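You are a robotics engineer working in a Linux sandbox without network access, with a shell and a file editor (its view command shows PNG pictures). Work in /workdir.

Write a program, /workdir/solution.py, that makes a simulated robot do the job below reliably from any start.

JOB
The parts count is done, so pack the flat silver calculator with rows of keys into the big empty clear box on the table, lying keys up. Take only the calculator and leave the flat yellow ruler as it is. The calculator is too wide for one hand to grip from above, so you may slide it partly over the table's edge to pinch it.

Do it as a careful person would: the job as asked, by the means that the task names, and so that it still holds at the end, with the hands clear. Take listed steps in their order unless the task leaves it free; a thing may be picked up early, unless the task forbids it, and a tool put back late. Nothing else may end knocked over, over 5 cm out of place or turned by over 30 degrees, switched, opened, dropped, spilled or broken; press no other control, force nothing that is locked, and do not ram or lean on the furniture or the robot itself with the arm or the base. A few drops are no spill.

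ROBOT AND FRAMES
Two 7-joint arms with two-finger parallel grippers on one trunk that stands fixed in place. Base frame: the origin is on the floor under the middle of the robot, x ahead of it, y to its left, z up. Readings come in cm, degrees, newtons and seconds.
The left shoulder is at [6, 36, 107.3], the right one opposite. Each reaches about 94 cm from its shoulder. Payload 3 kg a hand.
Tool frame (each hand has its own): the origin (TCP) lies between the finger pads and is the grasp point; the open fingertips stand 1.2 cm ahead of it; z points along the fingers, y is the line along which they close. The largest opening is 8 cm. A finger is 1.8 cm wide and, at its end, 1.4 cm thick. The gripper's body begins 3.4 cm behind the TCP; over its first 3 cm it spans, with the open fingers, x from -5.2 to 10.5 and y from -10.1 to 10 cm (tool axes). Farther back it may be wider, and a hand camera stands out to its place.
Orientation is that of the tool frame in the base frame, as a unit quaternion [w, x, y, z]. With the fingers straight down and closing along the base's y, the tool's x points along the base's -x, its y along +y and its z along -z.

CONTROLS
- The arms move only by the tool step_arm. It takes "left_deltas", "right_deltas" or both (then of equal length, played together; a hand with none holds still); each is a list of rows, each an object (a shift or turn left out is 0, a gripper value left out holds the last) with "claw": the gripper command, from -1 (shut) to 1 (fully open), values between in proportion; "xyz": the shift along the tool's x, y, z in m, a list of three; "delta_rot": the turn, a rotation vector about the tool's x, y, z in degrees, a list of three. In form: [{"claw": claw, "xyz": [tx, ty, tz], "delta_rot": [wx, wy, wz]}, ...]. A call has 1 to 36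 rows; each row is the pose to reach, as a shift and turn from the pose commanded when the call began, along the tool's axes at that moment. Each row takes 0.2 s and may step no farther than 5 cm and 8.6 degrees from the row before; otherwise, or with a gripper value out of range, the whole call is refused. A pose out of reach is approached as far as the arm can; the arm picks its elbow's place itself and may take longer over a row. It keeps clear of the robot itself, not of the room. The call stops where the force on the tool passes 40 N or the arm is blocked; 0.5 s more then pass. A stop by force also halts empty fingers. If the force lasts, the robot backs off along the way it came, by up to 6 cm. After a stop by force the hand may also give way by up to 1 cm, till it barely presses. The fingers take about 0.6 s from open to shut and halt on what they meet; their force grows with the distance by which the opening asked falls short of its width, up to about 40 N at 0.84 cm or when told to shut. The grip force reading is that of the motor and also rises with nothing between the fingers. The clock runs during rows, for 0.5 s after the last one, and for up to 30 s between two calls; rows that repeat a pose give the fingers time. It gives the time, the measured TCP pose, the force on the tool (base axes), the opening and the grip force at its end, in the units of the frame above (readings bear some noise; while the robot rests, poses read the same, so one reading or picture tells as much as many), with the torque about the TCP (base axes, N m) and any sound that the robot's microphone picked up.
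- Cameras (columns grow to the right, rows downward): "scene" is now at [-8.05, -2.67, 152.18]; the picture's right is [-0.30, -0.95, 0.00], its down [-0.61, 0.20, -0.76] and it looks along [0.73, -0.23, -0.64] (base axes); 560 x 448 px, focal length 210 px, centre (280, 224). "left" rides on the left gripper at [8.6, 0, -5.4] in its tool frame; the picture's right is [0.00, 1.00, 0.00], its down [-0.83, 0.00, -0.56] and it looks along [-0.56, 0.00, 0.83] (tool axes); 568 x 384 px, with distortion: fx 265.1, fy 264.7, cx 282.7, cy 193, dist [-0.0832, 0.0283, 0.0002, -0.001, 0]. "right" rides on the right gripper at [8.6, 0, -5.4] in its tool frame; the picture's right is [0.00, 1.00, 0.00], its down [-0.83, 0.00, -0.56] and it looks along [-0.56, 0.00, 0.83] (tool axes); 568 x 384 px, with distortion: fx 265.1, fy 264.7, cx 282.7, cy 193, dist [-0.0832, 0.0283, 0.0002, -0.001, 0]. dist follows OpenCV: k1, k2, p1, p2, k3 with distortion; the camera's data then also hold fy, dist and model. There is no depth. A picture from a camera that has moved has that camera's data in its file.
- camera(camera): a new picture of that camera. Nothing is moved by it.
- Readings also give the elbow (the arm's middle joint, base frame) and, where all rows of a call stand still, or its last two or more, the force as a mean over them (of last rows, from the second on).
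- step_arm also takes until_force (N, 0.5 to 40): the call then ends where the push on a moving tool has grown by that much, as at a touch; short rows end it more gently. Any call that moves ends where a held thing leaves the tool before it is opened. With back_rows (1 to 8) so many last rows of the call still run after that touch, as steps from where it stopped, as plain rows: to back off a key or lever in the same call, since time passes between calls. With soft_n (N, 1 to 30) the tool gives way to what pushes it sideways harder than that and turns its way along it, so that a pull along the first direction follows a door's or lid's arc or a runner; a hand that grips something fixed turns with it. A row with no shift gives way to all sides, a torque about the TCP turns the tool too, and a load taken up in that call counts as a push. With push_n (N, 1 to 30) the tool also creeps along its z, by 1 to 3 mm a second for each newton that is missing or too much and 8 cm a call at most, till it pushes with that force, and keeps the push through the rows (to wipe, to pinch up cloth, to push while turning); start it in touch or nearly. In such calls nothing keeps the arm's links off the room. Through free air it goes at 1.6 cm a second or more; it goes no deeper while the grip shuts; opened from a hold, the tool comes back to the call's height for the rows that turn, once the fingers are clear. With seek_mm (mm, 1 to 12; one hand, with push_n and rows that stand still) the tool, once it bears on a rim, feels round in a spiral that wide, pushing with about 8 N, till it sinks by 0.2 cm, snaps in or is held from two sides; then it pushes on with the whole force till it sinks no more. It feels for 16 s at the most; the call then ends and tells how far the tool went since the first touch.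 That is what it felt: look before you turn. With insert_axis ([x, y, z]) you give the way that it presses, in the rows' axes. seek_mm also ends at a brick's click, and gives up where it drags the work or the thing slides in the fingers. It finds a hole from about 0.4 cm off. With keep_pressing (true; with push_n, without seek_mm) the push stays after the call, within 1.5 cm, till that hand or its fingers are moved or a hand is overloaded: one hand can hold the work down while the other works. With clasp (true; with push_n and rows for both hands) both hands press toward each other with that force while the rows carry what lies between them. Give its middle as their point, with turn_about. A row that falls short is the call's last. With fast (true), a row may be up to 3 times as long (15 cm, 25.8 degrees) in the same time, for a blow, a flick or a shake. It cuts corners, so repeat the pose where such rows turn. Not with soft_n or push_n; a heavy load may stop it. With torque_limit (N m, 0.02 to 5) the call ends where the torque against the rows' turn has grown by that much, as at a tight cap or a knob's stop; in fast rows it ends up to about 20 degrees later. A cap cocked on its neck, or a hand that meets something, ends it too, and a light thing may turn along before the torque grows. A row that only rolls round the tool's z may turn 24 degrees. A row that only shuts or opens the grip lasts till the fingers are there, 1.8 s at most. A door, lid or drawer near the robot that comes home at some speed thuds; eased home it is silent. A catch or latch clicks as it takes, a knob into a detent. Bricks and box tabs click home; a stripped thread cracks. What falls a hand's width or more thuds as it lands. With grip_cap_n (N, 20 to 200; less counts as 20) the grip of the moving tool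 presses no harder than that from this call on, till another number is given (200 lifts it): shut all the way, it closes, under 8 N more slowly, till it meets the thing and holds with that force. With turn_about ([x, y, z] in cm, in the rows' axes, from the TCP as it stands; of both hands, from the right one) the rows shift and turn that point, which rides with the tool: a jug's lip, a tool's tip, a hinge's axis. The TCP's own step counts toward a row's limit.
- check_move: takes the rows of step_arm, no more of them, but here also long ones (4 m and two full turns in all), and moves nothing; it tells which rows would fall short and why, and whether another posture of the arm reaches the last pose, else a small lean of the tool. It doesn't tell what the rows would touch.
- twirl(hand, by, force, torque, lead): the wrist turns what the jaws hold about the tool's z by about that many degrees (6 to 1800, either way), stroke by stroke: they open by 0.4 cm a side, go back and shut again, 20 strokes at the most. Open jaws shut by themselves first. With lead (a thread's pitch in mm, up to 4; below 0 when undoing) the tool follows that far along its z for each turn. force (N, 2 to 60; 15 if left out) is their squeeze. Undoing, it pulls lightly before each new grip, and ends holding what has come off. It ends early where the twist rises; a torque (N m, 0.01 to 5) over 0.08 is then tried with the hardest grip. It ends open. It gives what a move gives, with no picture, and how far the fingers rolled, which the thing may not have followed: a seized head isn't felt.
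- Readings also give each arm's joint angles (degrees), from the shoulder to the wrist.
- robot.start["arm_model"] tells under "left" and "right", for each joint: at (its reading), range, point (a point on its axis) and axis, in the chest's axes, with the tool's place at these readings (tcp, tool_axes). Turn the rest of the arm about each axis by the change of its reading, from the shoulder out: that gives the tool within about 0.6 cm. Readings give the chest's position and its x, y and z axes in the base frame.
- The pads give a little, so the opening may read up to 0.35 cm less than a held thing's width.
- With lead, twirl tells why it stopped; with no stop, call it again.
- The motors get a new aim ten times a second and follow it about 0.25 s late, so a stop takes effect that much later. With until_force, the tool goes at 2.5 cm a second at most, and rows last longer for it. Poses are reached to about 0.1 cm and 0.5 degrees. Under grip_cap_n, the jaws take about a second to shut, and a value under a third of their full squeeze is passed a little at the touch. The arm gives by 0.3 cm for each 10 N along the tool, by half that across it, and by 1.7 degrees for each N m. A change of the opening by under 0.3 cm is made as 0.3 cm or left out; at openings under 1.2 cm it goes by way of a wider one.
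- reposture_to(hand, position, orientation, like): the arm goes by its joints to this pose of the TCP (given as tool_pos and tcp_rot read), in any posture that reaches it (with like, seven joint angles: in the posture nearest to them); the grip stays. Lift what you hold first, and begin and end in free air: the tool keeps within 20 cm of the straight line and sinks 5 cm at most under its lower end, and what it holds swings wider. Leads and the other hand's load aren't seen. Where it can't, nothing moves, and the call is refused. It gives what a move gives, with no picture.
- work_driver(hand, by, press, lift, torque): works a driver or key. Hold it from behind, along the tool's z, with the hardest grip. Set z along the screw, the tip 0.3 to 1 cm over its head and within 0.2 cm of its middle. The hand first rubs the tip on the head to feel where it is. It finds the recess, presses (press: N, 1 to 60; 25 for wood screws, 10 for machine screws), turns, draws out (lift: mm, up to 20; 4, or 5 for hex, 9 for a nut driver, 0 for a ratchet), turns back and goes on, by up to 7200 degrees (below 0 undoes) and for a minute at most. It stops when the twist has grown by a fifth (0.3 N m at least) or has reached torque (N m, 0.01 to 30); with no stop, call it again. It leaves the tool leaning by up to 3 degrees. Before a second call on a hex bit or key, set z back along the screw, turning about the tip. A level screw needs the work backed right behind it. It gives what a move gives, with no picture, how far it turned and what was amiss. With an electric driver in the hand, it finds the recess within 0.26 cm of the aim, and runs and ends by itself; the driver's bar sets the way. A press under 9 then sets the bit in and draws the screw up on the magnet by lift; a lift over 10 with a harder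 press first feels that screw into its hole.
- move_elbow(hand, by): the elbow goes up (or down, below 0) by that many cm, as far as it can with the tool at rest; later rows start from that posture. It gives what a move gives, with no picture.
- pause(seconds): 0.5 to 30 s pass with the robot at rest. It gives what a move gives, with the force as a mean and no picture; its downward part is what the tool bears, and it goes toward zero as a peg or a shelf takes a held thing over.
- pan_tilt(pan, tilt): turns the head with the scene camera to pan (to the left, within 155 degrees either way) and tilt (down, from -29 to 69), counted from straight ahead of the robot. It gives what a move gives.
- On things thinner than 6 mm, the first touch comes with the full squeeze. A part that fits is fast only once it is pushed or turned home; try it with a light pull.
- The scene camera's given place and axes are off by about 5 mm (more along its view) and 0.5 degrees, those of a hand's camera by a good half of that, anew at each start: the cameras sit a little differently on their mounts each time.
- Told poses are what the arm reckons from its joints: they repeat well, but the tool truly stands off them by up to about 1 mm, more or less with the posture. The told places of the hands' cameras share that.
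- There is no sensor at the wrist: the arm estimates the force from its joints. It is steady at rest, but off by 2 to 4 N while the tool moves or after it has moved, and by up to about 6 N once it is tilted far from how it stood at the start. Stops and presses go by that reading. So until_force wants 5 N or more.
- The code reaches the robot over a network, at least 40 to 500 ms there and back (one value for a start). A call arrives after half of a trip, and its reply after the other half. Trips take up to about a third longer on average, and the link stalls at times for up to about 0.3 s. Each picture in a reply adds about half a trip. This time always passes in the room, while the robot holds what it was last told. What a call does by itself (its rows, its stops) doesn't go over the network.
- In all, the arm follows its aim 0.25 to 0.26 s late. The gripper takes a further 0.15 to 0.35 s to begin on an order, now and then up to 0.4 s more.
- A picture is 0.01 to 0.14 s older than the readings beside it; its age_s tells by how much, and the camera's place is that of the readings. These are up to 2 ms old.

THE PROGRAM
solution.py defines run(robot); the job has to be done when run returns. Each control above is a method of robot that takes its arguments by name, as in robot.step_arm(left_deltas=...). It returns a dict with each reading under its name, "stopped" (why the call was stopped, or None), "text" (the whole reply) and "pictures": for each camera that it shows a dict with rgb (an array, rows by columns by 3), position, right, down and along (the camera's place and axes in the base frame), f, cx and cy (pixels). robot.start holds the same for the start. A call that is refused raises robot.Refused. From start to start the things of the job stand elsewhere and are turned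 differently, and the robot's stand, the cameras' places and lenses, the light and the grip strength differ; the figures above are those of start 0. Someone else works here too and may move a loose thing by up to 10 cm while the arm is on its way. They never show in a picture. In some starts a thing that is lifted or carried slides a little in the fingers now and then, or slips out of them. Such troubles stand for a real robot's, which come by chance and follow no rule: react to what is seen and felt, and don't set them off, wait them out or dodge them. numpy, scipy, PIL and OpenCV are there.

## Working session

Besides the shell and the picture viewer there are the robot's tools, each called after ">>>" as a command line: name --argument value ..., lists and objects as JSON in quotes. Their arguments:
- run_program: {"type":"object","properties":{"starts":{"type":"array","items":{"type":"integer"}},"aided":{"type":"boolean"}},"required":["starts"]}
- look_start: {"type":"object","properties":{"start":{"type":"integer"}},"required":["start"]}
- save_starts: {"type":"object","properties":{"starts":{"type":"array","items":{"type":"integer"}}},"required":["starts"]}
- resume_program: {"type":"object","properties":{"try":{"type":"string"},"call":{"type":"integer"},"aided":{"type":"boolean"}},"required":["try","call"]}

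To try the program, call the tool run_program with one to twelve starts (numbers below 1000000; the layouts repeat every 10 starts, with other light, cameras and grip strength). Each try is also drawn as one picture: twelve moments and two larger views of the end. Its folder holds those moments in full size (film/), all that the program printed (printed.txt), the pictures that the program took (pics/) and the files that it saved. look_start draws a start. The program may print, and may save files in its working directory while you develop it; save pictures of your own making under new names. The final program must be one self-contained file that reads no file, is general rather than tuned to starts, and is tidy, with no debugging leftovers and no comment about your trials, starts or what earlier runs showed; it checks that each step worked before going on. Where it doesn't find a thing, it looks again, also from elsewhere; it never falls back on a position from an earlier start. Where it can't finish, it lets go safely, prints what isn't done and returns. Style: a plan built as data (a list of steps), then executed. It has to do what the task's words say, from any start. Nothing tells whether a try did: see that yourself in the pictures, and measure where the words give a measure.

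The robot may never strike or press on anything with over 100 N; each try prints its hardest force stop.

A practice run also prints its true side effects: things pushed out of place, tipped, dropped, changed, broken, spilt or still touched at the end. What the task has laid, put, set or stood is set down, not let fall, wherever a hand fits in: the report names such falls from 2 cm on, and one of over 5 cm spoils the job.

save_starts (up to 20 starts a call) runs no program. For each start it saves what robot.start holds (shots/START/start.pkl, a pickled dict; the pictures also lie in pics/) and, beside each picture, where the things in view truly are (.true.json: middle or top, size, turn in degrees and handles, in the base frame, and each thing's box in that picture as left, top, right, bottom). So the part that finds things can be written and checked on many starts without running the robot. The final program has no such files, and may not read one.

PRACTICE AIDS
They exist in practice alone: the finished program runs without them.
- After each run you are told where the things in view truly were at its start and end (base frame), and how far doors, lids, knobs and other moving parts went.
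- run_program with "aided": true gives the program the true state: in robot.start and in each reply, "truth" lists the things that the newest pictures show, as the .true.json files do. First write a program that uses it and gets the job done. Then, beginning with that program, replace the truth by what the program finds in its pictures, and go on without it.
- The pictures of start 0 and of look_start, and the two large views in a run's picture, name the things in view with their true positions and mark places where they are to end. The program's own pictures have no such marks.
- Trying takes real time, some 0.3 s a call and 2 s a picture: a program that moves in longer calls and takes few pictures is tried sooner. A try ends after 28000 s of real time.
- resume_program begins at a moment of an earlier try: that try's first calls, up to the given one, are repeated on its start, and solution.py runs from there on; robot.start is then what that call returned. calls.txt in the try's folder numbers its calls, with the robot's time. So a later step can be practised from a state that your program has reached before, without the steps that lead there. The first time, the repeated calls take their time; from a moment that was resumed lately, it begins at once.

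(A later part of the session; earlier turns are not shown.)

View /workdir/dev/ends_038.png

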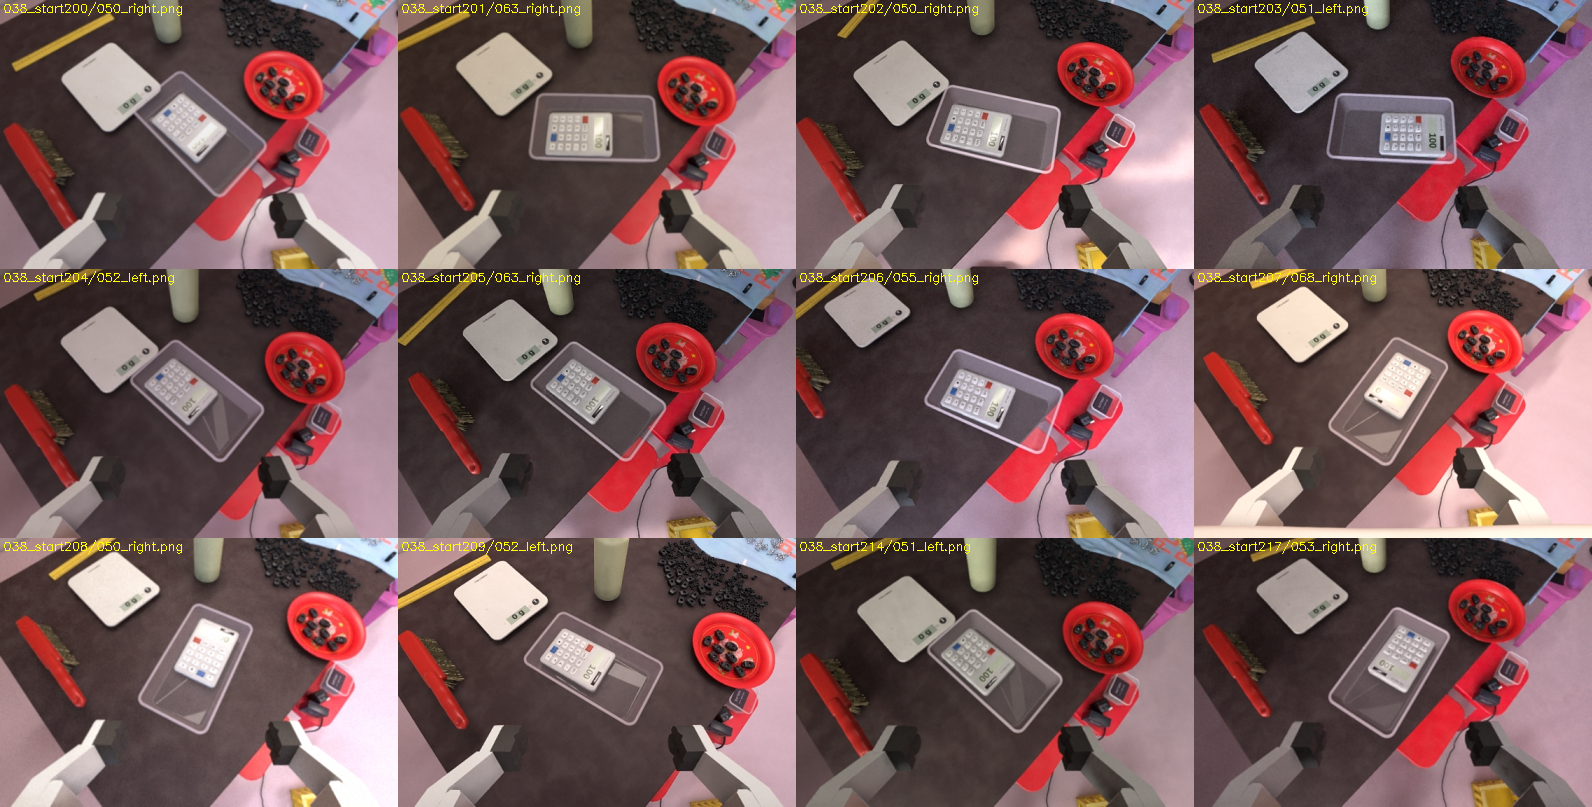

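View /workdir/dev/retries_038.png

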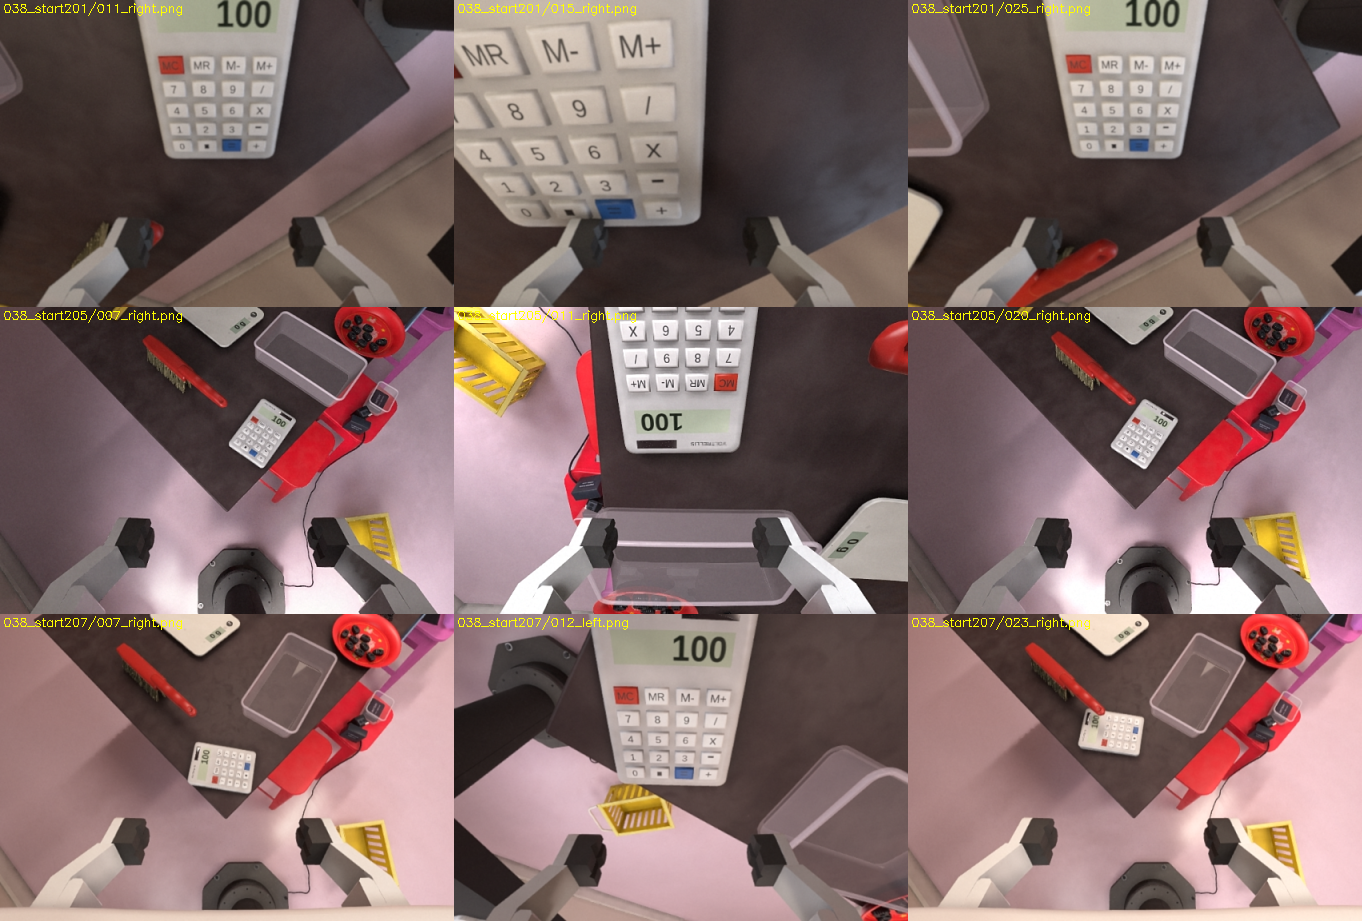

